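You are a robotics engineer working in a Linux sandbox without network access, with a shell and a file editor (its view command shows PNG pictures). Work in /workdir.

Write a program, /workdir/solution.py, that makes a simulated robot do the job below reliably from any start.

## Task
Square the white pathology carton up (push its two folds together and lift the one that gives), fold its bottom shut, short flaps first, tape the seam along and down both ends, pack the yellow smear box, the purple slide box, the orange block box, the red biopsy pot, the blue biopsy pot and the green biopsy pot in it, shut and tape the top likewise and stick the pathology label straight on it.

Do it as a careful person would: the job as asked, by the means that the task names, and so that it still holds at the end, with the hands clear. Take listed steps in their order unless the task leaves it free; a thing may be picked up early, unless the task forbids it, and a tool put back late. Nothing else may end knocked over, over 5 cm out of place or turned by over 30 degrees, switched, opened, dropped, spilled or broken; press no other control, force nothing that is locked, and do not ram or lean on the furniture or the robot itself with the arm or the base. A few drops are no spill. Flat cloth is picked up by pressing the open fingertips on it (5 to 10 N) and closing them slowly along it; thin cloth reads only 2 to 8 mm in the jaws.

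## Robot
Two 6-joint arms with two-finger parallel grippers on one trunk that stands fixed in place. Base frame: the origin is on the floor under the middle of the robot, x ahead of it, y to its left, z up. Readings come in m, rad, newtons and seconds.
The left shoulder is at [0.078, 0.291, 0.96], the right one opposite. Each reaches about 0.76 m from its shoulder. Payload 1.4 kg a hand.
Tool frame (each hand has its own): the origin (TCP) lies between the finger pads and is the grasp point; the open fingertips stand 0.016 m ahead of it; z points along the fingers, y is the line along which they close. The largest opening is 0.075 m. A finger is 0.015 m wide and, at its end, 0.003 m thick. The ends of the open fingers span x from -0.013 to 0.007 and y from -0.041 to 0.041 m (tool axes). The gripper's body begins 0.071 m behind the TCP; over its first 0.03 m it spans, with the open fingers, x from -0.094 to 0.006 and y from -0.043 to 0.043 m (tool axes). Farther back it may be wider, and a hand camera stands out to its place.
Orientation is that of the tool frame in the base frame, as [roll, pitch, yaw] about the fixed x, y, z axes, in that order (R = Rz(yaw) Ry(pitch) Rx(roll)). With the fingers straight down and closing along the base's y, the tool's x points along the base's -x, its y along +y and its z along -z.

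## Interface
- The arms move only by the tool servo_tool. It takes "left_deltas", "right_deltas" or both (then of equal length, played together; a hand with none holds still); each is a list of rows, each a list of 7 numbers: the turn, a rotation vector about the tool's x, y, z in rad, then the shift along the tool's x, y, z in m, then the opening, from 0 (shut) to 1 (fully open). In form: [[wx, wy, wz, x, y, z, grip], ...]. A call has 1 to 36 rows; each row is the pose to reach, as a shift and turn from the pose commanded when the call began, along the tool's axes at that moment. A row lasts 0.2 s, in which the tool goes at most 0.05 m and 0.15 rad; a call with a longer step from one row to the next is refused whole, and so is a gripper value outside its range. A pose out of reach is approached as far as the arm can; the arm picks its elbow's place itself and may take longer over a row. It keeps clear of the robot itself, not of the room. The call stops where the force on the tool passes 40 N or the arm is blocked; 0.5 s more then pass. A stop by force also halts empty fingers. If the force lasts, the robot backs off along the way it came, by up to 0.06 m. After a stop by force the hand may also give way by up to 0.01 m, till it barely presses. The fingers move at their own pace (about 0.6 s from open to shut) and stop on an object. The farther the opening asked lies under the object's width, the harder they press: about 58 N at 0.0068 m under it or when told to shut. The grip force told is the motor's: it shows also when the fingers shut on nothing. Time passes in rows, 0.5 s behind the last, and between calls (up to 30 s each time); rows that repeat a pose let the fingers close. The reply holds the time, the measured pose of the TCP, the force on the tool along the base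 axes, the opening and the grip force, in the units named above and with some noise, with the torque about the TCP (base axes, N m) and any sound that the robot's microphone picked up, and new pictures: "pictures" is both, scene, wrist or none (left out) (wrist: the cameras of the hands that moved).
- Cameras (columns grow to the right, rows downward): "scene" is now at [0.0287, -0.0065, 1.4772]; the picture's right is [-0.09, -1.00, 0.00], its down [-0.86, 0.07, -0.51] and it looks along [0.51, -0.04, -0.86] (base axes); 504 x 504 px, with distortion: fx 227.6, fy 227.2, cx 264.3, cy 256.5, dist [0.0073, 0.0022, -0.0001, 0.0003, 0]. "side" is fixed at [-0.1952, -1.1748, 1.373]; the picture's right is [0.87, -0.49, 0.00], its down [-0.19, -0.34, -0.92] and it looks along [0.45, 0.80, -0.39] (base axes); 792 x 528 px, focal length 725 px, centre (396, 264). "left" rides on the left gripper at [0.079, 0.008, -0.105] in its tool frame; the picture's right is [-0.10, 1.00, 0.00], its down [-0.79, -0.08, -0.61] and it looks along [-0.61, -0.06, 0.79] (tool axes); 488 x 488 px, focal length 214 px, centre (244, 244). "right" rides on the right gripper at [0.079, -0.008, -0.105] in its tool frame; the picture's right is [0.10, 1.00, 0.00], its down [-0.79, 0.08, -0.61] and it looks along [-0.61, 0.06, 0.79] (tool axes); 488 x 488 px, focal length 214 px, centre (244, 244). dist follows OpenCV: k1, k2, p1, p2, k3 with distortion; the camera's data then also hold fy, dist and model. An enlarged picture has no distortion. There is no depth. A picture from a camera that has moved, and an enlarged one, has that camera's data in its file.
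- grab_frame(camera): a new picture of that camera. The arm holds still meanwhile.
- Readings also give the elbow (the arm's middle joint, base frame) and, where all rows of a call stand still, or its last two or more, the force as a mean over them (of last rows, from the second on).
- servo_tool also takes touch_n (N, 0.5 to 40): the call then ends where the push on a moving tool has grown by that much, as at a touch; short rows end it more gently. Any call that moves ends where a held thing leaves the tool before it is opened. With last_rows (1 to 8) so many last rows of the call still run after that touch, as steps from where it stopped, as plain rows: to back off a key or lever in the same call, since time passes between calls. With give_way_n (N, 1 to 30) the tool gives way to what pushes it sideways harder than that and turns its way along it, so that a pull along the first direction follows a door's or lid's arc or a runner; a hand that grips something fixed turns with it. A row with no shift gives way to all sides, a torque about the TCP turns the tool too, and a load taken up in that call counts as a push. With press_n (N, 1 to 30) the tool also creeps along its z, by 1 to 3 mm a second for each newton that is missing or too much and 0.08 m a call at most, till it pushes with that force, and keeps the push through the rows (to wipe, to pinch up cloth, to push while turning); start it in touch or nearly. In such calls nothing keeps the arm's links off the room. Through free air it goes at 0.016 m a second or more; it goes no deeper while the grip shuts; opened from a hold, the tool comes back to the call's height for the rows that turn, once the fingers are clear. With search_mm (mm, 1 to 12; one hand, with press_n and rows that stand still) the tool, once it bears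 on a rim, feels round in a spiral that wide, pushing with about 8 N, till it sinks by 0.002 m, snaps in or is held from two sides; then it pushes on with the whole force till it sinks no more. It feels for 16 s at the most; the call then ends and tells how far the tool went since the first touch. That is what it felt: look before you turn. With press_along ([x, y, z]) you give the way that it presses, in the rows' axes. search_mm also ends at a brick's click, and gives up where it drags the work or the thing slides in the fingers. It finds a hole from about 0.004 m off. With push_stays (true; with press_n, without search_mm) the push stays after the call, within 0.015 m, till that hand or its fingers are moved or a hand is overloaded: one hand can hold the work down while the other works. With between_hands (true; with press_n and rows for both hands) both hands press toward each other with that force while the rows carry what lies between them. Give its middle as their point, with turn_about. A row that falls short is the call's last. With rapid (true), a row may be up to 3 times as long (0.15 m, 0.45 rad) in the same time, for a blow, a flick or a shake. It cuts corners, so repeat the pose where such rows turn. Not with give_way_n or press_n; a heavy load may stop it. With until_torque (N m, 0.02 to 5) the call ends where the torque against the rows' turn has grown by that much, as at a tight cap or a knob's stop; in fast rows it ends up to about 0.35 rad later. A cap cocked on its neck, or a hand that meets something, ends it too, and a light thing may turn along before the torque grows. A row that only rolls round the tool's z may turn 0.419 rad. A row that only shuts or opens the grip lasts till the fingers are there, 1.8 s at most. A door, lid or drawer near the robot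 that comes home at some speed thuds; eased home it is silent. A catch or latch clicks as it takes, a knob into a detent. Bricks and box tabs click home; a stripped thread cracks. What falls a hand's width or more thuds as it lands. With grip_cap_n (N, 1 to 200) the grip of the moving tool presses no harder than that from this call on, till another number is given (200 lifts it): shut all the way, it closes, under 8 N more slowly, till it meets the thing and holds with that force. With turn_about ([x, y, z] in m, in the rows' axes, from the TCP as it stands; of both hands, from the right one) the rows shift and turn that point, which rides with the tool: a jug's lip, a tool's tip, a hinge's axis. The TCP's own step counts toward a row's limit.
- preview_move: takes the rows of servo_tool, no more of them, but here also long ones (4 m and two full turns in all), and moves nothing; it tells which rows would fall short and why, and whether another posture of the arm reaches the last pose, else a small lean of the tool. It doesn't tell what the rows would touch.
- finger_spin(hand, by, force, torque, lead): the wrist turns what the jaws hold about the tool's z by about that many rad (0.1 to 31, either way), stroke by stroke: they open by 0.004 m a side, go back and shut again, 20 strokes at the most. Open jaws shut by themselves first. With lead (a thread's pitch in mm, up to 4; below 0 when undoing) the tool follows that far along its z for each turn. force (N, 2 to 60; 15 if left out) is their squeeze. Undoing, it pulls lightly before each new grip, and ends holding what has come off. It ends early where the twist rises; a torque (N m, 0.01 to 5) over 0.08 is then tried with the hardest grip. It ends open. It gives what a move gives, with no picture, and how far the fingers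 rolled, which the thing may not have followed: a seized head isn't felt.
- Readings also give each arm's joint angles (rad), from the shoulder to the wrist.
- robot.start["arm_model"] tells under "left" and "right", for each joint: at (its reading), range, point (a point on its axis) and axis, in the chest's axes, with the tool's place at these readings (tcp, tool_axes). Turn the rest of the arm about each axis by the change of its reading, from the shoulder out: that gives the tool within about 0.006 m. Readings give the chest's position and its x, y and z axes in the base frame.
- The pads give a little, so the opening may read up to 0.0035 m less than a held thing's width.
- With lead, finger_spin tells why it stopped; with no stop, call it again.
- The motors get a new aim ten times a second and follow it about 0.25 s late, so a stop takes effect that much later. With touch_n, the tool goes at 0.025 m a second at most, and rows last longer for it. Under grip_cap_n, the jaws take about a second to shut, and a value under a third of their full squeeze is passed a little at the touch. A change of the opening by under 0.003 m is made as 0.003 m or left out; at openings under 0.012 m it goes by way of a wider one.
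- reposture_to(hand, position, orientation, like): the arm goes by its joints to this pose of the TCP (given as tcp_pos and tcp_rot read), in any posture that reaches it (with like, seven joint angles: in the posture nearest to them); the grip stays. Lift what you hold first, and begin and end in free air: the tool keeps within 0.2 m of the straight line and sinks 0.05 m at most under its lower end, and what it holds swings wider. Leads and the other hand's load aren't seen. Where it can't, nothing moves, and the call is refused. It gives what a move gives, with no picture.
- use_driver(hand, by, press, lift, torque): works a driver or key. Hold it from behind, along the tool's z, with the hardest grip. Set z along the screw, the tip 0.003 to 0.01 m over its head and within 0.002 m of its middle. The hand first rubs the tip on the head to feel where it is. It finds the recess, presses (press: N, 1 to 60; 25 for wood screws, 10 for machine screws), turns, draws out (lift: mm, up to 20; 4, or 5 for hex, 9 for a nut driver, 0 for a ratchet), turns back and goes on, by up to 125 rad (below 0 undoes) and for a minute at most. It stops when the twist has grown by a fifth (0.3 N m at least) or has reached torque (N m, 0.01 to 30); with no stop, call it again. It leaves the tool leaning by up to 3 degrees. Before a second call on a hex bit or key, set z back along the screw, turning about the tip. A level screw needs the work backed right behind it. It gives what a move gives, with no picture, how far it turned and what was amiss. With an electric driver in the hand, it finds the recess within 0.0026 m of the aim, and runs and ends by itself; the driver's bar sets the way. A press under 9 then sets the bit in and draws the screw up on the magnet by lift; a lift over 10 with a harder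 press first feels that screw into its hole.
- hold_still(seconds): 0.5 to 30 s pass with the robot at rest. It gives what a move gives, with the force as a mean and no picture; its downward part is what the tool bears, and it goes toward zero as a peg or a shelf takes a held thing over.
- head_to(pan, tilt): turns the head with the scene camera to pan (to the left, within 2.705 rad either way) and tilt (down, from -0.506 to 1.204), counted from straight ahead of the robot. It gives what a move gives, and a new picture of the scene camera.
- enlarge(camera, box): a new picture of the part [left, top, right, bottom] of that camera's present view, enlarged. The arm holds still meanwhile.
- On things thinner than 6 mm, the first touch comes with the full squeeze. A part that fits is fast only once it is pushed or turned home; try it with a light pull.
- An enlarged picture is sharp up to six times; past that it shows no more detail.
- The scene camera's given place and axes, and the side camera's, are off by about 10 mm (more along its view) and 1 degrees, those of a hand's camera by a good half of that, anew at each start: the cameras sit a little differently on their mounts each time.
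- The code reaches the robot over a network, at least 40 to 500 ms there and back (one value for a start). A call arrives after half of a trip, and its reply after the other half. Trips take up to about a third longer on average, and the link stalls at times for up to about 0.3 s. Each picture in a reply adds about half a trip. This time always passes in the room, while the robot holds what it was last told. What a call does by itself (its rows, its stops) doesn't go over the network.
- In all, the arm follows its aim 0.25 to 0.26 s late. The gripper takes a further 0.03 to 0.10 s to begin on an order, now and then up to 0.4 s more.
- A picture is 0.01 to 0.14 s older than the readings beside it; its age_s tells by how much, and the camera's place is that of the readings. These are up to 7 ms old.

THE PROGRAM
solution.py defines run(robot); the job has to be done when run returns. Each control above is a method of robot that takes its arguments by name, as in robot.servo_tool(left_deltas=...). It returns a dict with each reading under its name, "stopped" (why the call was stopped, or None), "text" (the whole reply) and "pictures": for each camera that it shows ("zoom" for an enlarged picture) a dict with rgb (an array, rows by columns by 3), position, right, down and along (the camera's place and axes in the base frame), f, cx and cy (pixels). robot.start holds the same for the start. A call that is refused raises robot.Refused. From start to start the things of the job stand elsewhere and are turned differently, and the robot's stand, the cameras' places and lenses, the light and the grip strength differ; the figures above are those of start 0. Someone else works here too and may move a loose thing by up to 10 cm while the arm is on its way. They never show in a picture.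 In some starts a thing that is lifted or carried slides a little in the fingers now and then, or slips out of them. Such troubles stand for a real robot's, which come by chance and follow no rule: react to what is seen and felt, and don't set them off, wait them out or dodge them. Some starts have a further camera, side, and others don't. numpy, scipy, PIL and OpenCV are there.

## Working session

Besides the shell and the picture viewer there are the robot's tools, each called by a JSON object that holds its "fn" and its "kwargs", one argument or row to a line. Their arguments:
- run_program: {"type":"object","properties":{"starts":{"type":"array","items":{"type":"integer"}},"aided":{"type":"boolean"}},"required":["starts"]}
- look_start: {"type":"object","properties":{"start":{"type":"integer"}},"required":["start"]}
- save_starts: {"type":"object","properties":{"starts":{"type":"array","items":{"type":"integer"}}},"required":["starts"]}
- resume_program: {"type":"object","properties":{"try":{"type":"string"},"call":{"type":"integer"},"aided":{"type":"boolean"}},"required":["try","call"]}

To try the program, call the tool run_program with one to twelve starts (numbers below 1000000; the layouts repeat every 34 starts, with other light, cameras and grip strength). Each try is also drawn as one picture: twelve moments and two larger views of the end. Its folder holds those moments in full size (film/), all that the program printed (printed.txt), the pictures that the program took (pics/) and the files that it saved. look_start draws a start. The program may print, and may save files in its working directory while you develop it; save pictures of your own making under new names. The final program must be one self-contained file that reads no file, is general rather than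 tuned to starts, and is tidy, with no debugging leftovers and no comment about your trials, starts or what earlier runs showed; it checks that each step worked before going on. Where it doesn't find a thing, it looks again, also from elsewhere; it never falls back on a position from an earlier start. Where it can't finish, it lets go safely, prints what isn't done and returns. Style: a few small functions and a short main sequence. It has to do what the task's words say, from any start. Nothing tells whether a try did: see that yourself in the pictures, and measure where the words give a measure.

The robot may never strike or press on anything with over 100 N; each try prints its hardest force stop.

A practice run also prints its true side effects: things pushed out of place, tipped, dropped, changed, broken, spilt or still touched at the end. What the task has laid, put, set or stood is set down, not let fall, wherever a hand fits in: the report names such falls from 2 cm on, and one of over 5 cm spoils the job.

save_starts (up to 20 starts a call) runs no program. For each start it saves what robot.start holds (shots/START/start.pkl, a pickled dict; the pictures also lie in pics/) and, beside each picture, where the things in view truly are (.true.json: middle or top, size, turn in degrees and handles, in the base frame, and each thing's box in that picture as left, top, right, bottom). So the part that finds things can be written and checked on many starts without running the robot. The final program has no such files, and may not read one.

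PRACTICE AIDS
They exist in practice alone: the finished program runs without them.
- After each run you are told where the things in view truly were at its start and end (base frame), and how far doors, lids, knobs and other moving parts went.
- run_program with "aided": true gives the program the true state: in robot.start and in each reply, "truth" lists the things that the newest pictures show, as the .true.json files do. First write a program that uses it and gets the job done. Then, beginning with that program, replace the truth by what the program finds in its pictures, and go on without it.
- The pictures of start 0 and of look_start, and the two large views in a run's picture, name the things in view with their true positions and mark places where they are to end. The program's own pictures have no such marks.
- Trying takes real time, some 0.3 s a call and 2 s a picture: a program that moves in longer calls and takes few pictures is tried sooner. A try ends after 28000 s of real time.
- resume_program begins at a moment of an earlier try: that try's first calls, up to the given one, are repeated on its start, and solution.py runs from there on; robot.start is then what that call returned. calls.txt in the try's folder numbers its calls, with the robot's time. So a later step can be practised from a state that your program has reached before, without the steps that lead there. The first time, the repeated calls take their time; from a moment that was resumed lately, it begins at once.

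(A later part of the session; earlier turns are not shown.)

```bash
cd /workdir && ls && wc -l src/*.py && cat src/a_motion.py
```

```text
__pycache__
body.py
build.sh
cnt
collect.py
conf.json
dev.py
dry.sh
e1.py
e2.py
e3.py
e4.py
e5.py
e6.py
ed.py
fake
go.sh
h.py
kin.py
lay.py
main.py
merge.sh
mkfake.py
mot.py
off.py
old_src12
old_src7
old_src8
pics
rect.py
resume.txt
runs
s1.py
s10.py
s2.py
s3.py
s4.py
s5.py
s6.py
s7.py
s8.py
s9.py
safe_104.py
sheet.sh
sheetn.sh
shots
solution.py
src
start0
t1.py
t10.py
t11.py
t12.py
t13.py
t14.py
t15.py
t16.py
t17.py
t18.py
t19.py
t2.py
t20.py
t21.py
t22.py
t23.py
t24.py
t25.py
t26.py
t27.py
t3.py
t4.py
t5.py
t6.py
t7.py
t8.py
t9.py
tools_m.py
use.sh
v
vt.py
  468 src/a_motion.py
  150 src/b_eyes.py
  487 src/b_scene.py
  388 src/c_job.py
  188 src/d_tape.py
   87 src/e_pack.py
   80 src/f_label.py
   36 src/final.py
   33 src/y_steps.py
   14 src/z_main.py
 1931 total
"""Squares a flat carton up, shuts and tapes its bottom, packs it, shuts and tapes its top and labels it."""
import contextlib
import copy

import cv2
import numpy as np
from scipy.optimize import least_squares
from scipy.spatial.transform import Rotation

HANDS = ('left', 'right')
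ENDS = (('left', 1), ('right', -1))
TABLE = 0.74
Z = np.array([0., 0., 1.])
NO_PUSH = np.zeros(3)


class Trouble(Exception):
    """A step did not work."""


class Unseen(Trouble):
    """A thing is not seen, or not as it should be."""


class Stopped(Trouble):
    """The robot has cut a move short."""


# ---------------------------------------------------------------- geometry

def sind(a):
    return np.sin(np.radians(a))


def cosd(a):
    return np.cos(np.radians(a))


def unit(v):
    return np.asarray(v, float) / np.linalg.norm(v)


def bearing(v):
    return np.degrees(np.arctan2(v[1], v[0]))


def wrap(a, period=360):
    return (a + period / 2) % period - period / 2


def turn(v):
    return Rotation.from_rotvec(v).as_matrix()


def turn_of(R):
    return Rotation.from_matrix(R).as_rotvec()


def yawed(a):
    return turn(np.radians(a) * Z)


def frame(z, x):
    z = unit(z)
    x = unit(x - z * (x @ z))
    return np.column_stack([x, np.cross(z, x), z])


def lean(ahead, side, pitch, tilt=0):
    """Tool frame that points down, pitched toward ahead and tilted toward side, with its camera behind."""
    return frame(sind(pitch) * ahead + cosd(pitch) * (sind(tilt) * side - cosd(tilt) * Z), -ahead)


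def beads(*segments):
    """Spheres (x, y, z, radius) along segments (start, end, radius)."""
    rows = [np.r_[p, r] for a, b, r in segments
            for p in np.linspace(a, b, 2 + int(np.linalg.norm(np.subtract(b, a)) / max(r, 0.012)))]
    return np.array(rows).reshape(-1, 4)


def distance(points, block):
    """Signed distance of points from a block (centre, axes, half sizes)."""
    centre, axes, half = block
    d = np.abs((points - centre) @ axes) - half
    return np.linalg.norm(np.maximum(d, 0), axis=-1) + np.minimum(d.max(-1), 0)


# ---------------------------------------------------------------- arms

class Chain:
    """Kinematics of one arm."""
    USED = [0, 1, 3, 4, 5, 6]
    SHY = np.array([1, 1, 14, 1, 1, 1])  # A straight elbow does not bend again.

    def __init__(self, start, name):
        model, chest = start['arm_model'][name], np.array(start['chest position'])
        self.zero = np.array(model['at'])[self.USED]
        self.low, self.high = np.array(model['range'])[self.USED].T
        self.points = np.array(model['point'])[self.USED] + chest
        self.axes = np.array([unit(a) for a in np.array(model['axis'])[self.USED]])
        self.cross = np.array([np.cross(np.eye(3), a) for a in self.axes])
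        self.tcp = np.array(model['tcp']) + chest
        self.tool = Rotation.from_matrix(np.array(model['tool_axes']).T).as_matrix()

    def links(self, q):
        """Tool place and frame, joint places and joint axes, for one posture or many."""
        d = (np.asarray(q) - self.zero)[..., None, None]
        turns = np.eye(3) + np.sin(d) * self.cross + (1 - np.cos(d)) * (self.cross @ self.cross)
        R, t = np.broadcast_to(np.eye(3), d.shape[:-3] + (3, 3)), 0
        points, axes = [], []
        for k, (p, a) in enumerate(zip(self.points, self.axes)):
            points.append(R @ p + t)
            axes.append(R @ a)
            R = R @ turns[..., k, :, :]
            t = points[-1] - R @ p
        return R @ self.tcp + t, R @ self.tool, np.stack(points, -2), np.stack(axes, -2)

    def pose(self, q):
        return self.links(q)[:2]

    def jacobian(self, q):
        p, _, points, axes = self.links(q)
        return np.vstack([np.cross(axes, p - points).T, axes.T])

    def near(self, p, R, q, rounds=40, tip=NO_PUSH, margin=0):
        """The posture next to q that comes nearest to a pose of the tip, and by how much it misses; the turn gives way first."""
        low, high = self.low + margin * self.SHY, self.high - margin
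        for _ in range(rounds):
            p0, R0, points, axes = self.links(q)
            p0 = p0 + R0 @ tip
            miss = np.r_[p - p0, 0.03 * turn_of(R @ R0.T)]
            J = np.vstack([np.cross(axes, p0 - points).T, 0.03 * axes.T])
            for _ in range(3):
                step = J.T @ np.linalg.solve(J @ J.T + 2e-5 * np.eye(6), miss)
                free = np.where(step > 0, q < high, q > low) | (step == 0)
                if free.all():
                    break
                J *= free
            q = np.clip(q + step * 0.4 / max(0.4, np.abs(step).max()), low, high)
            if np.abs(step).max() < 1e-4:
                break
        return q, np.linalg.norm(miss)

    def solve(self, p, R, tip=NO_PUSH, most=1e-4):
        """A posture for a pose of the tip, or None."""
        facing = np.radians(bearing(p - R @ (tip + [0.044, 0, 0.15]) - self.points[0])) * self.axes[0][2]
        found = []
        for roll in (0, -1.6, 1.6):
            found.append(self.near(p, R, np.array([facing, 0.4, 1.4, 0.6, 1.57, roll]), 25, tip, 0.04))
            if found[-1][1] < 1e-4:
                break
        q, miss = min(found, key=lambda result: result[1])
        return q if miss < most else None

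    def slack(self, q):
        return np.minimum(q - self.low, self.high - q).min()


class Arm:
    """One arm: where its tip is wanted, how hard it is to push, and the command that makes the soft joints do so.
    told is the arm as its readings and commands have it; chain is the arm with its joints' offsets allowed for."""
    MISS = 0.008
    STIFFNESS = np.array([80., 80., 80., 10., 10., 10.])
    FRICTION, DRAG = np.array([[0.0045, 0.0078, 0.006, 0.0195, 0.0195, 0.016], [0.001, 0.002, 0.0023, 0.0057, 0.004, 0.004]])
    SAG = np.array([0, -0.0038, -0.0036, 0, 0, 0])
    PALM = beads(*[((x, -0.028, -0.086), (x, 0.028, -0.086), 0.017) for x in (-0.079, -0.044, -0.009)],
                 ((-0.044, 0, -0.125), (-0.044, 0, -0.17), 0.036),
                 ((0.085, 0, -0.108), (0.085, 0, -0.108), 0.022), ((0.085, 0, -0.108), (-0.01, 0, -0.14), 0.008))
    FINGER = beads(((0.004, 0.001, 0.014), (0.002, 0.007, -0.015), 0.003), ((0.002, 0.007, -0.015), (-0.004, 0.015, -0.06), 0.009),
                   ((-0.011, 0.001, 0.014), (-0.036, 0.005, -0.017), 0.003), ((-0.036, 0.005, -0.017), (-0.083, 0.008, -0.056), 0.006),
                   ((-0.02, 0.015, -0.035), (-0.055, 0.015, -0.058), 0.01))

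    def __init__(self, name, start):
        self.name = name
        self.told, self.chain = Chain(start, name), Chain(start, name)
        self.grip = 1.0
        self.tip = np.zeros(3)
        self.drop()
        self.read(start)
        self.restart()

    def read(self, reply):
        self.reading = np.array(reply[self.name + '_tcp_pos']), Rotation.from_euler('xyz', reply[self.name + '_tcp_rot']).as_matrix()
        self.q = self.told.near(*self.reading, np.array(reply[self.name + '_joint angles'])[Chain.USED], 5)[0]
        self.pos, self.rot = self.chain.pose(self.q)
        self.width = reply[self.name + '_gripper_width']

    def restart(self):
        self.p, self.R, self.sent = self.pos, self.rot, self.reading
        self.wanted = self.turned = self.q
        self.push = NO_PUSH
        self.way, self.bend, self.trim, self.friction = np.zeros((4, 6))

    def correct(self, offsets):
        self.chain.zero = self.told.zero - offsets
        (self.pos, self.rot), (self.p, self.R) = self.chain.pose(self.q), self.chain.pose(self.wanted)

    def take(self, weight, centre, shape):
        self.weight, self.centre, self.cargo = weight, np.asarray(centre, float), shape

    def drop(self):
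        self.take(0.0, NO_PUSH, beads())

    @contextlib.contextmanager
    def bare(self):
        """Leave what the hand holds out of its body for a while."""
        cargo, self.cargo = self.cargo, beads()
        try:
            yield
        finally:
            self.cargo = cargo

    @property
    def at(self):
        return self.pos + self.rot @ self.tip

    @property
    def goal(self):
        return self.p + self.R @ self.tip

    def holds(self, width):
        return abs(self.width - width) < 0.006

    def error(self):
        return np.linalg.norm(self.at - self.goal) + 0.1 * np.linalg.norm(turn_of(self.rot @ self.R.T))

    def posture(self, p, R, most=1e-4):
        return self.chain.solve(p, R, self.tip, most)

    def reaches(self, *poses):
        return all(self.posture(*pose[:2]) is not None for pose in poses)

    def softness(self, way):
        """How far the tool's command has to lead for each newton that the tip pushes this way."""
        J = self.chain.jacobian(self.wanted)
        return np.linalg.norm(J[:3] @ (J.T @ np.r_[way, np.cross(self.R @ self.tip, way)] / self.STIFFNESS))

    def lead(self):
        return self.way * self.friction + self.bend

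    def command(self):
        asked = np.clip(self.wanted + self.lead() + self.trim, self.chain.low + 0.028 * Chain.SHY, self.chain.high - 0.01)
        return (*self.told.pose(asked), self.grip)

    def aim(self, q, grip, push):
        """The joints give under the push and the load, and their friction grows with all that they bear."""
        self.p, self.R, points, axes = self.chain.links(q)
        self.wanted, self.grip, self.push = q, grip, push

        def torque(place, force, joints=6):
            return (np.cross(place - points, force) * axes).sum(1) * (np.arange(6) < joints)

        pushing, lifting = torque(self.goal, push), torque(self.p + self.R @ self.centre, self.weight * Z)
        own = (torque(points[1:3].mean(0), 15 * Z, 2) + torque(points[2:4].mean(0), 12 * Z, 3) + torque(points[4], 6 * Z, 4)
               + torque(self.p - self.R @ [0.03, 0, 0.1], 8 * Z))
        self.bend = (pushing + lifting) / self.STIFFNESS + self.SAG
        self.friction = self.FRICTION + self.DRAG * np.abs(pushing + lifting + own)
        urge = q + 0.15 * pushing / self.STIFFNESS
        turns = np.abs(urge - self.turned) > 0.0015
        self.way = np.where(turns, np.sign(urge - self.turned), self.way)
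        self.turned = np.where(turns | ((urge - self.turned) * self.way > 0), urge, self.turned)
        return self.command()

    def reach(self, p, R, grip, push):
        q, miss = self.chain.near(p, R, self.wanted, tip=self.tip, margin=0.04)
        dev('miss', self.name, miss)
        if miss > self.MISS:
            raise Trouble(f'the {self.name} hand cannot reach {np.round(p, 3)}')
        return self.aim(q, grip, push)

    def learn(self, normal=None):
        """Trim the command by what is left of the error; in touch with a face, take the face's place as felt."""
        if normal is not None:
            self.p = self.p + normal * ((self.at - self.goal) @ normal)
            before, self.wanted = self.wanted, self.chain.near(self.p, self.R, self.wanted)[0]
            self.turned = self.turned + self.wanted - before
        error = self.wanted - self.q
        self.trim = self.trim + error * np.where(error * self.way > 0, 0.9, 0.4)
        self.way = np.where(np.abs(error) > 0.003, np.sign(error), self.way)
        return self.command()

    def body(self, q, grip=None):
        """Centres and radii of spheres that cover the hand, its load and the arm; the upper arm's come last."""
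        p, R, points, _ = self.chain.links(q)
        finger = self.FINGER + [0, 0.0375 * (self.grip if grip is None else grip), 0, 0]
        hand = np.vstack([finger, finger * [1, -1, 1, 1], self.PALM, self.cargo])
        centres, radii = [p[..., None, :] + hand[:, :3] @ np.swapaxes(R, -1, -2)], [hand[:, 3]]
        for k, count, radius in ((3, 3, 0.046), (2, 7, 0.042), (1, 6, 0.04)):
            t = np.linspace(0, 1, count)[:, None]
            centres.append(points[..., k + 1, None, :] * (1 - t) + points[..., k, None, :] * t)
            radii.append(np.full(count, radius))
        return np.concatenate(centres, -2), np.concatenate(radii)


class Bot:
    """Both arms, and the things that their free moves go round."""

    def __init__(self, robot):
        self.robot, self.last, self.tries = robot, robot.start, 0
        self.arm = {h: Arm(h, robot.start) for h in HANDS}
        level = np.eye(3)
        self.things = {'table': ([0.7, 0, TABLE - 0.1], level, [0.53, 1.2, 0.1]),
                       'platform': ([0.0426, 0, 0.819], level, [0.1216, 0.4354, 0.035]),
                       'mast': ([-0.02, 0, 1.2], level, [0.07, 0.07, 0.4]), 'head': ([0, 0, 1.5], level, [0.13, 0.13, 0.13])}

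    def call(self, name, **arguments):
        reply = getattr(self.robot, name)(**arguments)
        if 'left_tcp_pos' in reply:
            self.last = reply
            for arm in self.arm.values():
                arm.read(reply)
        return reply

    def heard(self, sound):
        return any(line.startswith('heard') and sound in line for line in self.last['text'].split('\n'))

    def play(self, rows, **options):
        """Send rows of commanded poses (p, R, grip), in as many calls as they need."""
        done, total = 0, max(map(len, rows.values()))
        while done < total:
            deltas = {}
            for h, poses in rows.items():
                p0, R0 = self.arm[h].sent
                deltas[h] = np.array([[*turn_of(R0.T @ R), *(R0.T @ (p - p0)), g] for p, R, g in poses[done:done + 36]])
            n = min(1 + np.argmax(np.r_[np.linalg.norm(d[:-1, :3], axis=1) > 1.8, True]) for d in deltas.values())
            reply = self.call('servo_tool', rapid=True, **{h + '_deltas': d[:n].tolist() for h, d in deltas.items()}, **options)
            done += n
            for h in rows:
                arm = self.arm[h]
                arm.sent = arm.told.pose(arm.q + arm.lead()) if f'{h} hand out of reach' in reply['text'] else rows[h][done - 1][:2]
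            if reply['stopped']:
                self.after_stop(rows)
                raise Stopped(reply['stopped'])

    def after_stop(self, moved):
        """A stop makes both hands' commands their measured poses; a hand that was only holding takes up its push again."""
        for h, arm in self.arm.items():
            arm.sent = arm.reading
            if h in moved or not arm.push.any():
                arm.restart()
        for h, arm in self.arm.items():
            if arm.push.any():
                push, arm.push = arm.push, NO_PUSH
                self.go(h, push=push)

    def move(self, paths, speed=0.15, spin=0.6, rest=1, **options):
        """paths: hand -> waypoints (p, R, grip, push), None or left out for unchanged, passed in step by the hands."""
        rows = {h: [] for h in paths}
        for k in range(max(map(len, paths.values()))):
            legs, n = {}, 1
            for h, way in paths.items():
                arm = self.arm[h]
                now = (arm.goal, arm.R, arm.grip, arm.push)
                p, R, grip, push = [a if b is None else b for a, b in zip(now, (*way[min(k, len(way) - 1)], None, None, None))]
                legs[h] = now, p - now[0], turn_of(arm.R.T @ R), grip, push - arm.push
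                n = max(n, *(np.linalg.norm(legs[h][i]) / most for i, most in ((1, 0.2 * speed), (2, 0.2 * spin), (4, 2))))
            n = int(np.ceil(n - 1e-6))
            for h, (now, shift, twist, grip, more) in legs.items():
                rows[h] += [self.arm[h].reach(now[0] + shift * t, now[1] @ turn(twist * t), grip, now[3] + more * t)
                            for t in np.arange(1, n + 1) / n]
        self.play({h: r + r[-1:] * rest for h, r in rows.items()}, **options)

    def go(self, h, p=None, R=None, grip=None, push=None, **options):
        self.move({h: [(p, R, grip, push)]}, **options)

    def both(self, steps, **options):
        self.move({h: [step[h] for step in steps] for h in steps[0]}, **options)

    def use(self, tip):
        for arm in self.arm.values():
            arm.tip = tip

    def settle(self, *hands, within=0.002, tries=2):
        for _ in range(tries):
            off = [h for h in hands or HANDS if self.arm[h].error() > within]
            if any(self.arm[h].error() > 0.07 for h in off):
                raise Trouble('a hand is held up')
            if off:
                self.play({h: [self.arm[h].learn()] * 2 for h in off})

    def track(self, steps, speed=0.05, within=0.004, most=8):
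        """Pass the steps one by one; what a tip falls short by is added to its push, up to most newtons."""
        extra = {h: NO_PUSH for h in steps[0]}
        for step in steps:
            for _ in range(3):
                self.move({h: [(p, R, g, push + extra[h])] for h, (p, R, g, push) in step.items()}, speed=speed, rest=0)
                short = {h: self.arm[h].goal - self.arm[h].at for h in step}
                for h in step:
                    more = extra[h] + 180 * short[h]
                    extra[h] = more * most / max(np.linalg.norm(more), most)
                if max(map(np.linalg.norm, short.values())) < within:
                    break

    def clearance(self, h, q, grip=None, but=()):
        """The least gap between an arm in these postures and the things, the other arm and its own shoulder."""
        arm, other = self.arm[h], self.arm[HANDS[h == 'left']]
        centres, radii = arm.body(q, grip)
        gaps = [(distance(centres, block) - radii)[..., :-6].min(-1) for name, block in self.things.items() if name not in but]
        for mine, places, sizes in ((slice(None), *other.body(other.wanted)),
                                    (slice(-16), arm.chain.points[1] - np.outer([0, 0.05, 0.1], Z), 0.035)):
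            squares = (centres[..., mine, :] ** 2).sum(-1)[..., None] + (places ** 2).sum(-1) - 2 * centres[..., mine, :] @ places.T
            gaps.append((np.sqrt(np.abs(squares)) - radii[mine, None] - sizes).min((-1, -2)) - 0.015)
        return np.min(gaps, axis=0)

    def leeway(self, h, poses, grip=None, but=()):
        """The least gap round a hand at these poses, less a little where it can hardly reach them; -1 where it cannot."""
        arm = self.arm[h]
        postures = [arm.posture(*pose[:2]) for pose in poses]
        if any(q is None for q in postures):
            return -1
        return min(0.015, self.clearance(h, np.array(postures), grip, ('table', *but)).min()) - 0.05 * max(0, 0.3 - min(map(arm.chain.slack, postures)))

    def route(self, h, goal, grip, but):
        """Postures from the present one to the goal, by way of two others where the straight way is not clear."""
        arm, chance = self.arm[h], np.random.default_rng(0)
        ends = np.array([arm.wanted, goal])
        room = self.clearance(h, ends, grip, but)

        def judged(middle):
            corners = np.vstack([ends[0], middle, ends[1]])
            way = np.vstack([np.linspace(a, b, 2 + int(np.abs(b - a).max() / 0.04))[1:] for a, b in zip(corners, corners[1:])])
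            wanted = np.min([np.abs(way - q).max(1) * 0.06 + r - 0.004 for q, r in zip(ends, room)], axis=0).clip(None, 0.03)
            lack = (wanted - self.clearance(h, way, grip, but)).clip(0)
            cost = 80 * np.linalg.norm(lack) + np.linalg.norm(np.diff(corners, axis=0), axis=1).sum()
            return cost, (lack / np.maximum(wanted, 0.006)).max(), middle, way

        def raised(up, back):
            return np.array([arm.chain.near(p + up * Z - back * R[:, 2], R, q, 8)[0] for q, p, R in zip(ends, *arm.chain.pose(ends))])

        best = judged(np.linspace(*ends, 4)[1:3])
        if best[1] > 0.1:
            best = min([best] + [judged(raised(up, back)) for up in (0, 0.04, 0.08, 0.14) for back in (0, 0.05)], key=lambda way: way[0])
        for k in range(500):
            if best[1] < 0.1 + k / 1000:
                return best[3]
            trial = best[2] + chance.normal(0, chance.choice([0.04, 0.1, 0.25]), 6) * chance.choice([[1, 0], [0, 1], [1, 1]])[:, None]
            best = min(best, judged(np.clip(trial, arm.chain.low + 0.05 * Chain.SHY, arm.chain.high - 0.08)), key=lambda way: way[0])
        raise Trouble(f'the {h} hand finds no free way')

    def travel(self, h, p, R, grip=None, speed=0.35, but=()):
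        """Move a hand's tip through free air to a pose."""
        arm = self.arm[h]
        grip = arm.grip if grip is None else grip
        goal = arm.posture(p, R, arm.MISS)
        if goal is None:
            raise Trouble(f'the {h} hand cannot reach {np.round(p, 3)}')
        dev('miss', h, 0.03 * np.linalg.norm(turn_of(R.T @ arm.chain.pose(goal)[1])))
        self.settle(h, within=0.014)
        arm.trim = np.zeros(6)
        way = np.vstack([arm.wanted, self.route(h, goal, max(grip, arm.grip), but)])
        places, frames = arm.chain.pose(way)
        twists = Rotation.from_matrix(frames[1:] @ frames[:-1].transpose(0, 2, 1)).magnitude()
        lengths = np.max([np.linalg.norm(np.diff(places, axis=0), axis=1), 0.28 * twists, 0.28 * np.abs(np.diff(way, axis=0)).max(1)], axis=0)
        along = np.r_[0, np.cumsum(lengths + 1e-6)]
        n = 2 + int(1.3 * along[-1] / (0.2 * speed))
        t = np.arange(1, n + 1) / n
        marks = along[-1] * (0.5 * t + 0.25 * (1 - np.cos(np.pi * t)))
        rows = [arm.aim(q, grip, NO_PUSH) for q in np.column_stack([np.interp(marks, along, joint) for joint in way.T])]
        self.play({h: rows + rows[-1:]})

    def park(self, *hands):
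        """Put hands aside, out of the head camera's view of the table; if none are named, those that are free."""
        for h, side in ENDS:
            arm, out = self.arm[h], yawed(55 * side)
            place = np.array([0.25, 0.57 * side, 1.0])
            if (h in hands or not (hands or arm.weight or arm.push.any())) and np.linalg.norm(arm.p - place) > 0.01:
                R = lean(out[:, 0], out[:, 1], 15)
                self.travel(h, place + R @ arm.tip, R)
```

```bash
cd /workdir && cat src/c_job.py
```

```text
# ---------------------------------------------------------------- the carton

TIP = np.array([-0.0035, 0, 0.016])
FOLDING, TAPING, LABELLING = Pose((0.425, 0), 20, 0), Pose((0.508, -0.016), 55, 0), Pose((0.49, 0), 20, 0)


def approach(bot, find, poses, close_up=lambda: None, known=None):
    """Bring hands to the poses (p, R, grip) that belong to a thing, and look again from there until it stays where it is."""
    thing, before = known or find(), None
    for _ in range(5):
        for h, pose in poses(thing).items():
            bot.travel(h, *pose[:3])
        if before is not None and thing.off(before) < 0.025:
            bot.settle(*poses(thing), tries=3)
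            return thing
        before, thing = thing, close_up() or find()
    raise Trouble('a thing does not stay in its place')


def slide_flat(bot, scene):
    """Press on the flat carton with both hands and slide it to where they can get at its folds."""
    needs = np.vstack([patch(0.1, 0.16), grid([-0.03, 0.015], [0.198, -0.208], [0])])
    goal = scene.spot(Pose((0.42, 0), 5, TABLE), needs, 30, 16)

    def pressing(flat, share=0, z=None, force=0):
        swing, z = np.clip(goal.angle - flat.angle, -45, 45), z or 0.05 + 0.15 * sind(scene.gape)
        start, line = (Pose(flat.top + t * (goal.top - flat.top), swing * (t - 0.5), TABLE) for t in (0, share))
        pitches = {s: np.interp(start.at(0, 0.1 * s, 0)[0], [0.3, 0.38, 0.52, 0.62], [3, 25, 25, 40]) for _, s in ENDS}
        return {h: (line.at(0, 0.1 * s, z), lean(line.U, -s * line.V, pitches[s], 20), 0, -force * Z) for h, s in ENDS}

    for _ in range(5):
        flat = scene.find_flat()
        if scene.gape > 20 or flat.off(goal) < 0.035 and np.diff(scene.lack(np.array([goal.values, flat.values]), needs)) < 0.006:
            return
        bot.use(TIP)
        flat = approach(bot, scene.find_flat, pressing, known=flat)
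        beyond = 1 + 0.005 / flat.off(goal)
        bot.both([pressing(flat, 0, 0.009), pressing(flat, 0, 0.009, 6)], speed=0.04)
        bot.both([pressing(flat, share, 0.009, 6) for share in (0.3, 0.7, beyond)], speed=0.05)
        bot.both([pressing(flat, beyond, 0.009), pressing(flat, beyond)], speed=0.08)
        scene.expect_box(Pose(goal.top, flat.angle + np.clip(goal.angle - flat.angle, -45, 45), TABLE))


def swung(flat, a):
    """How far the right fold has moved when the carton is a degrees open."""
    return 0.15 * ((1 - cosd(a)) * flat.V + sind(a) * Z)


def diagonal(a):
    return np.hypot(0.22 + 0.15 * cosd(a), 0.15 * sind(a))


def touch_folds(bot, scene, height):
    """Set the left fingertips on the table against one fold, and a right fingertip against the other, so high over the table."""
    left, right = bot.arm['left'], bot.arm['right']

    def at_folds(flat, z=0.05):
        frames = {tilt: turn(np.radians(tilt) * flat.U) @ lean(flat.U, flat.V, 20) for tilt in (-38, -32, -26, 16)}
        tilt = max((-38, -32, -26), key=lambda tilt: bot.leeway('left', [(flat.at(0, 0.197, 0.003), frames[tilt])], 0, ['carton']) - tilt / 2500)
        return {'left': (flat.at(0, 0.197, z + 0.003), frames[tilt], 0), 'right': (flat.at(0, -0.198, z) + swung(flat, scene.gape), frames[16], 1)}

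    left.tip, right.tip = np.array([0.002, -0.003, 0.016]), np.array([0.002, -0.0375, 0.016])
    flat = approach(bot, scene.find_flat, at_folds)
    bot.both([at_folds(flat, 0.02)])
    bot.settle()
    bot.move({h: [pose, (None, None, None, -3 * Z)] for h, pose in at_folds(flat, 0).items()}, speed=0.03)
    pl, pr = np.r_[left.goal[:2], left.at[2]], np.r_[right.goal[:2], right.at[2] + height]
    for inward in (0.001, 0.005, 0.01, 0.016):
        bot.go('right', pr + inward * flat.V, push=NO_PUSH, speed=0.02)
        for _ in range(2):
            if abs(right.at[2] - pr[2]) > 0.001:
                bot.settle('right', within=0, tries=1)
    bot.go('left', pl - 0.012 * flat.V, speed=0.015)
    bot.move({'left': [(None, None, None, -4 * flat.V - 2 * Z)], 'right': [(None, None, None, 4 * flat.V)]}, speed=0.03)
    dev('say', 'touch', np.linalg.norm(right.at - left.at), right.at[2] - pr[2], left.at[2], pr[2], np.degrees(np.arcsin(left.R[:, 2] @ flat.V)), flat.values, scene.gape)
    return flat


def lift_fold(bot, flat, gape, most):
    """Push the two folds together and lift the right one, with less force as the carton gives. Tells where that fold lay."""
    left, right = bot.arm['left'], bot.arm['right']
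    start, excess = right.at - swung(flat, gape), np.linalg.norm(right.at - left.at) - diagonal(gape)
    most = min(most, 0.15 / right.softness(flat.V))
    steps = [(gape + min(0.7 * force, 11), force) for force in np.linspace(8, most, 6)] + [(a, most) for a in (16, 22, 29, 37, 46, 55) if a > gape + 12]
    for a, force in steps if abs(excess) < 0.016 else ():
        p, force = start + swung(flat, a) - 0.012 * Z * np.clip(a / 45 - 0.2, 0, 1), min(force, 5.6 / sind(a))
        push = force * unit(np.r_[right.at[:2], p[2]] - left.at)
        bot.move({'left': [(None, None, None, push * [1, 1, 0] - 3 * Z)], 'right': [(p, None, None, -push)]}, speed=0.04)
        slip = diagonal(a) + excess - np.linalg.norm(right.at - left.at) - 0.0007 * (force - 4)
        dev('gape', a, force, slip, right.at - start)
        if not -0.02 < slip < 0.018:
            break
        if (a, steps[-1][1]) == steps[-1]:
            return start
    bot.move({'left': [(None, None, None, -2 * flat.V - 2 * Z)], 'right': [(None, None, None, 2 * flat.V)]})
    bot.move({'left': [(left.at, None, None, NO_PUSH)], 'right': [(start + swung(flat, gape + 4), None, None, flat.V)]}, speed=0.06)
    bot.move({'left': [(left.goal + 0.01 * flat.V,)], 'right': [(right.goal - 0.02 * flat.V, None, None, NO_PUSH)]}, speed=0.06)
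    raise Trouble('the carton does not open')


def square_up(bot, scene):
    """Open the carton and fold it past square, as it springs back."""
    def fold(a, along, down):
        return start + swung(flat, a) - 0.012 * Z, None, None, along * flat.V - down * Z

    slide_flat(bot, scene)
    height, force = ((0.0075, 22), (0.006, 26), (0.009, 26))[bot.tries % 3]
    flat = touch_folds(bot, scene, height)
    start = lift_fold(bot, flat, scene.gape, force)
    angles = [a for a in range(60, 96, 5) if a > scene.gape + 10]
    bot.move({'left': [(None, None, None, -2 * flat.V - 3 * Z)], 'right': [fold(a, max(2, 10 - a / 10), (a - 47) / 6) for a in angles]}, speed=0.06)
    bot.go('right', *fold(98, 0.5, 10))
    dev('square')
    bot.move({'left': [(None, None, None, NO_PUSH), (bot.arm['left'].goal + 0.03 * flat.V + 0.04 * Z,)]})
    scene.expect_box(flat.moved(0, 0.075).raised(LYING))
    try:
        bot.park('left')
        bot.move({'right': [fold(a, 0, 10) for a in range(100, 121, 5)]}, speed=0.06)
        bot.move({'right': [fold(a, 0, 8) for a in range(125, 141, 5)]}, speed=0.06, rest=30)
        dev('overfolded')
        bot.move({'right': [fold(a, 0, 2) for a in range(140, 84, -5)]}, speed=0.08)
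        bot.move({'right': [(fold(a, 0, 0)[0] + way, None, None, NO_PUSH) for a, way in ((85, 0.005 * Z), (75, 0.012 * Z), (85, 0.05 * (Z - flat.V)))]}, speed=0.05)
        bot.park()
        dev('left')
        scene.find_box()
        if abs(scene.skew) > 12:
            raise Trouble('the carton springs back')
    except Trouble:
        scene.gape = 70
        scene.expect_box(flat)
        raise


def stand_up(bot, scene, rim):
    """Pinch the upper flap at the lying carton's near end, and stand the carton with that end up."""
    arm, box = bot.arm['right'], scene.spot(FOLDING.raised(rim), swing=15)

    def across(U, pitch):
        return frame(sind(pitch) * U - cosd(pitch) * Z, np.cross(U, Z))

    def at_flap(tube, back=0.05, down=0.025):
        R = across(tube.U, 55)
        return {'right': (tube.at(-0.0505 - back, 0, -down) - 0.056 * R[:, 2], R, 1)}

    def tilted(a, up):
        tall = rim - TABLE + 0.068
        p = box.at(0.153 * cosd(a) - tall * sind(a) - 0.0765, 0, TABLE - rim + tall * cosd(a) + 0.153 * sind(a) + up)
        return p, across(box.U, 25 + 0.25 * a)

    arm.tip = np.zeros(3)
    tube = approach(bot, scene.find_box, at_flap)
    bot.both([at_flap(tube, 0), at_flap(tube, 0, 0)], speed=0.06)
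    bot.go('right', grip=0, rest=7, grip_cap_n=20)
    bot.move({'right': [(arm.goal + 0.11 * Z - 0.4 * max(arm.goal[1], 0) * np.array([0, 1, 0]),), tilted(20, 0.03)]}, speed=0.12)
    dev('carried')
    bot.go('right', *tilted(20, -0.002), speed=0.04)
    bot.go('right', grip=0.4, rest=2, grip_cap_n=200)
    bot.move({'right': [tilted(a, -0.005) for a in (15, 8, 0)]}, speed=0.06)
    bot.go('right', arm.goal - 0.06 * arm.R[:, 2], grip=0.6)
    scene.expect_box(box)
    bot.park()


def on_flap(hinge, inward, R, a, force, grip=0, radius=0.057):
    """The fingertip's waypoint for pressing a flap to a degrees from upright."""
    along, out = sind(a) * inward + cosd(a) * Z, sind(a) * Z - cosd(a) * inward
    gap = 0.002 + 0.0095 * abs(R[:, 0] @ out) + 0.003 * abs(R[:, 1] @ out)
    return hinge + radius * along + gap * out, R, grip, -force * out


def plough(bot, scene, h, side):
    """Push a short flap in, with the other hand behind the carton."""
    other = HANDS[h == 'left']

    def ready(box):
        n = -side * box.V
        R = lean(-n, box.U, 53, 15) if other == 'left' else lean(-n, box.U, 35, 20) @ yawed(180)
        return {other: (box.at(0, -0.149 * side, -0.04), R, 1),
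                h: (box.at(0.012, 0.1865 * side, 0.035), lean(n, box.U, 2.5 * side - 7.5, 25), 0)}

    bot.use(TIP)
    box = approach(bot, scene.find_box, ready)
    U, n, R = box.U, -side * box.V, bot.arm[h].R
    hinge, stop = box.at(0.012, 0.1115 * side, 0), box.at(0, -0.119 * side, -0.04)
    bot.go(other, stop, speed=0.1)
    bot.settle()
    way = [(hinge - 0.045 * n + 0.033 * Z,), (hinge - 0.015 * n + 0.033 * Z, R, 0, 2.5 * n - 3 * Z), (hinge + 0.02 * n + 0.033 * Z,)]
    way += [on_flap(hinge, n, R, 60, 4.5)] + [on_flap(hinge, n, lean(n, U, 0, 20), a, 4.5) for a in (75, 90)]
    bot.move({h: way, other: [(stop, None, 1, -f * n) for f in (0, 2, 2, 1.5, 0.5, 0)]}, speed=0.04)
    dev('ploughed')
    bot.move({h: [on_flap(hinge, n, lean(n, U, 0, 20), a, 0) for a in (70, 50)] + [(hinge + 0.11 * Z - 0.03 * n, lean(n, U, 20, 30))],
              other: [(stop,), (stop,), (stop + 0.04 * n + 0.03 * Z,)]}, speed=0.1)
    scene.expect_flap(LEFT if side > 0 else RIGHT, 45)


def fold_short_flaps(bot, scene):
    """Plough each short flap in, then fold both far past square, as they spring back."""
    def pressed(box, a, force, up=0):
        pitch = np.interp(a, [110, 135, 160], [38, 32, 19])
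        return {h: on_flap(box.at(0.012, 0.1115 * s, up), -s * box.V, lean(-s * box.V, box.U, pitch, 17), a, force, radius=0.06) for h, s in ENDS}

    shift_box(bot, scene, FOLDING, 0.05, 15)
    for (h, side), flap in zip(ENDS[::-1], (RIGHT, LEFT)):
        if scene.flaps[flap] < 25:
            plough(bot, scene, h, side)
    bot.use(TIP)
    box = approach(bot, scene.find_box, lambda box: pressed(box, 30, 0, 0.03))
    bot.both([pressed(box, 45, 0), pressed(box, 70, 4)] + [pressed(box, a, a / 24) for a in (90, 105, 120, 135)], speed=0.05, rest=2)
    dev('overfolded')
    bot.both([pressed(box, a, 0) for a in (110, 90, 75)] + [pressed(box, 75, 0, 0.085)], speed=0.1)
    for flap in (LEFT, RIGHT):
        scene.expect_flap(flap, 85)
    bot.park()
    scene.find_box(LEFT, RIGHT)
    if min(scene.flaps[[LEFT, RIGHT]]) < 65:
        raise Trouble('the short flaps do not stay down')


def pinched(box, side, a, back=0, down=0):
    """The left hand's waypoint for holding a long flap by its left end, folded to a degrees."""
    along = cosd(a) * Z - side * sind(a) * box.U
    R = turn(np.radians(10) * (a / 84) ** 3 * box.U) @ frame(-cosd(27) * box.V - sind(27) * along, -along)
    return box.at(0.0765 * side, 0.086, 0) + 0.045 * along - back * R[:, 2], R, None, -down * Z


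def pinch(bot, scene, h, pose):
    """Close a hand's fingertips on a flap; pose gives the waypoint for a carton and a distance back along the fingers."""
    bot.arm[h].tip = TIP
    box = approach(bot, scene.find_box, lambda box: {h: (*pose(box, 0.06)[:2], 0.5)})
    bot.move({h: [pose(box, 0)]}, speed=0.08)
    bot.go(h, grip=0, rest=6, grip_cap_n=30)
    return box


def let_go(bot, h):
    arm = bot.arm[h]
    bot.go(h, grip=0.4, rest=3, grip_cap_n=200)
    bot.go(h, arm.goal - 0.06 * arm.R[:, 2])


def shift_box(bot, scene, place, within=0.025, swing=0):
    """Slide the carton to a place by a long flap, in as many pinches as the hands need for it."""
    def held(box, end, side, pitch, back=0):
        a = max(scene.flaps[FAR if side > 0 else NEAR], 0)
        along, out = cosd(a) * Z - side * sind(a) * box.U, end * box.V
        R = frame(-cosd(pitch) * out - sind(pitch) * along, sind(pitch) * out - cosd(pitch) * along)
        return box.at(0.0765 * side, 0.045 * end, 0) + 0.048 * along - back * R[:, 2], R

    def path(box):
        return [Pose(values, values[2], box.top[2]) for values in np.linspace(box.values, goal.values, 7)]

    def merit(h, *hold):
        poses = [held(scene.box, *hold, 0.06)] + [held(box, *hold) for box in path(scene.box)]
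        count = next((k for k, pose in enumerate(poses) if bot.leeway(h, [pose], 0.5, ['carton']) < 0.002), len(poses))
        return count - 1 if count < len(poses) or bot.arm[h].reaches(held(goal, *hold, 0.06)) else count - 1.5

    goal = scene.spot(place.raised(scene.box.top[2]), swing=swing)
    bot.use(TIP)
    for _ in range(5):
        if scene.find_box().off(goal) < within:
            return
        bot.park()
        ways = [(h, end, side * end, pitch) for pitch in (48, 33, 65, 85) for side in (1, -1) for h, end in ENDS]
        count, _, (h, *hold) = max((merit(*way), -k, way) for k, way in enumerate(ways))
        dev('way', count, h, hold)
        if count < 2:
            break
        stops = path(pinch(bot, scene, h, lambda box, back: held(box, *hold, back)))[1:int(count)]
        bot.move({h: [held(box, *hold) for box in stops]}, speed=0.06, spin=0.35)
        scene.expect_box(stops[-1], 0, scene.flaps)
        let_go(bot, h)
    raise Trouble('the carton cannot be slid to its place')


def fold_long_flap(bot, scene, side):
    """Fold a long flap with a pinch; for the first, the right fingers keep the short flaps out of its way."""
    flap = FAR if side > 0 else NEAR
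    start, first = max(scene.flaps[flap], 0), max(scene.flaps[[FAR, NEAR]]) < 20
    bot.park('right')
    box = pinch(bot, scene, 'left', lambda box, back: pinched(box, side, start, back))
    if first:
        bot.arm['right'].tip = TIP
        bot.travel('right', box.at(-0.012 * side, 0, 0.1), lean(box.U, box.V, 36), 1)
        bot.go('right', box.at(-0.012 * side, 0, 0.035))
        bot.settle('right')
        bot.go('right', box.at(-0.012 * side, 0, -0.018), speed=0.05)
    bot.move({'left': [pinched(box, side, a, 0, 4) for a in np.linspace(start, 45, 4)[1:]]}, speed=0.05, spin=0.4)
    if first:
        bot.move({'right': [(box.at(-0.015, 0, 0.1),), (box.at(-0.06, -0.06, 0.13),)]})
    bot.move({'left': [pinched(box, side, a, 0, 6) for a in (60, 72, 84)]}, spin=0.4, rest=40)
    dev('84')
    bot.move({'left': [pinched(box, side, a) for a in (65, 45)]}, spin=0.4)
    let_go(bot, 'left')
    scene.expect_flap(flap, 43)


def fold_long_flaps(bot, scene):
    shift_box(bot, scene, TAPING)
    for side, flap in ((1, FAR), (-1, NEAR)):
        if scene.flaps[flap] < 35:
            fold_long_flap(bot, scene, side)
    bot.park()
    scene.find_box(FAR, NEAR)
    if min(scene.flaps[[FAR, NEAR]]) < 35:
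        raise Trouble('the long flaps do not stay down')


def hold_shut(bot, scene):
    """Press both long flaps shut with the open left fingers, one on each."""
    arm = bot.arm['left']

    def over(box, z, grip=1, force=0, share=1):
        middle = 0.038 * (sind(scene.flaps[NEAR]) - sind(scene.flaps[FAR]))
        return box.at(share * middle, 0.06, z), lean(-box.V, box.U, 38), grip, -force * Z

    arm.tip = TIP
    for _ in range(3):
        box = approach(bot, lambda: scene.find_box(FAR, NEAR), lambda box: {'left': over(box, 0.08)})
        bot.move({'left': [over(box, 0.066)]}, speed=0.04)
        bot.settle('left', within=0.001)
        bot.move({'left': [over(box, 0.04), over(box, 0.025, 0.9, 6, 0.5), over(box, 0.01, 0.7, 18, 0)]}, speed=0.04, rest=3)
        scene.expect_box(box, 0, [90] * 4)
        dev('held')
        box = scene.find_box(FAR, NEAR)
        if min(scene.flaps[[FAR, NEAR]]) > 75:
            return box
        bot.move({'left': [(None, None, None, NO_PUSH), (arm.goal + 0.1 * Z,)]}, speed=0.06)
        scene.expect_box(box, 0, [43, 88] * 2)
    raise Trouble('the long flaps do not shut')


def clasped(p, angle, share=0, gap=0, force=5):
    """Waypoints for a finger pad of each hand on the carton's two ends; share is how far the hands have turned for carrying it."""
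    U, V, _ = yawed(angle).T
    pitches, tilt = 15 + (1 - share) * np.array([25, 42]), 25 + 7 * share
    return {h: (p + s * (0.113 + gap) * V, frame(cosd(tilt) * (sind(a) * U - cosd(a) * Z) - s * sind(tilt) * V, -cosd(a) * U - sind(a) * Z),
                1, -s * force * V) for (h, s), a in zip(ENDS, pitches)}


def clasp(bot, scene):
    """Take the shut carton between the hands by the near top corners of its ends. Gives the middle between them."""
    bot.park()
    for h, s in ENDS:
        bot.arm[h].tip = np.array([-0.003, s * 0.0375, 0.016])
    box = approach(bot, scene.find_box, lambda box: clasped(box.at(-0.075, 0, -0.002), box.angle, 0, 0.018))
    grip = box.moved(-0.061, 0, -0.015)
    bot.both([clasped(grip.top, box.angle, 0, 0.012, 0)], speed=0.06)
    bot.settle()
    bot.both([clasped(grip.top, box.angle, 0, -0.003, 0), clasped(grip.top, box.angle)], speed=0.03)
    dev('squeezed')
    return grip


def unclasp(bot, p, angle, share):
    bot.both([clasped(p + up * Z, angle, share * part, gap, 0) for up, part, gap in ((0, 1, 0), (0, 1, 0.02), (0.05, 0.5, 0.03))], speed=0.08)


def tip_over(bot, scene):
    """Lift the carton by its near side, and let it down on its far side."""
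    tube = scene.spot(Pose((0.4865, 0), 8, LYING), patch(0.15, 0.113))
    edge = tube.moved(-0.1265, 0).raised(TABLE)

    def corner(a):
        return edge.at(0.213 * sind(a - 40), 0, 0.213 * cosd(a - 40))

    grip = clasp(bot, scene)
    lift = [clasped(np.r_[(grip.top + (corner(54) - grip.top) * t)[:2], corner(min(54 * t, 40))[2] + 0.012], grip.angle + (edge.angle - grip.angle) * t, t)
            for t in np.linspace(0, 1, 7)[1:]]
    bot.both(lift, speed=0.05)
    dev('hanging')
    bot.both([clasped(corner(a), edge.angle, 1) for a in range(54, 91, 9)], speed=0.05)
    dev('tipped')
    unclasp(bot, corner(90), edge.angle, 1)
    scene.expect_box(tube)
    bot.park()


def turn_box(bot, scene):
    """Slide the shut carton round to where the right hand can lay the label along it."""
    box = scene.spot(LABELLING.raised(UPRIGHT))
    grip, goal = clasp(bot, scene), box.moved(-0.061, 0, -0.015)
    bot.both([clasped(np.r_[values[:2], goal.top[2]], values[2]) for values in np.linspace(grip.values, goal.values, 6)[1:]], speed=0.05)
    dev('turned')
    unclasp(bot, goal.top, goal.angle, 0)
    scene.expect_box(box, 0, [90] * 4)
    bot.park()
```

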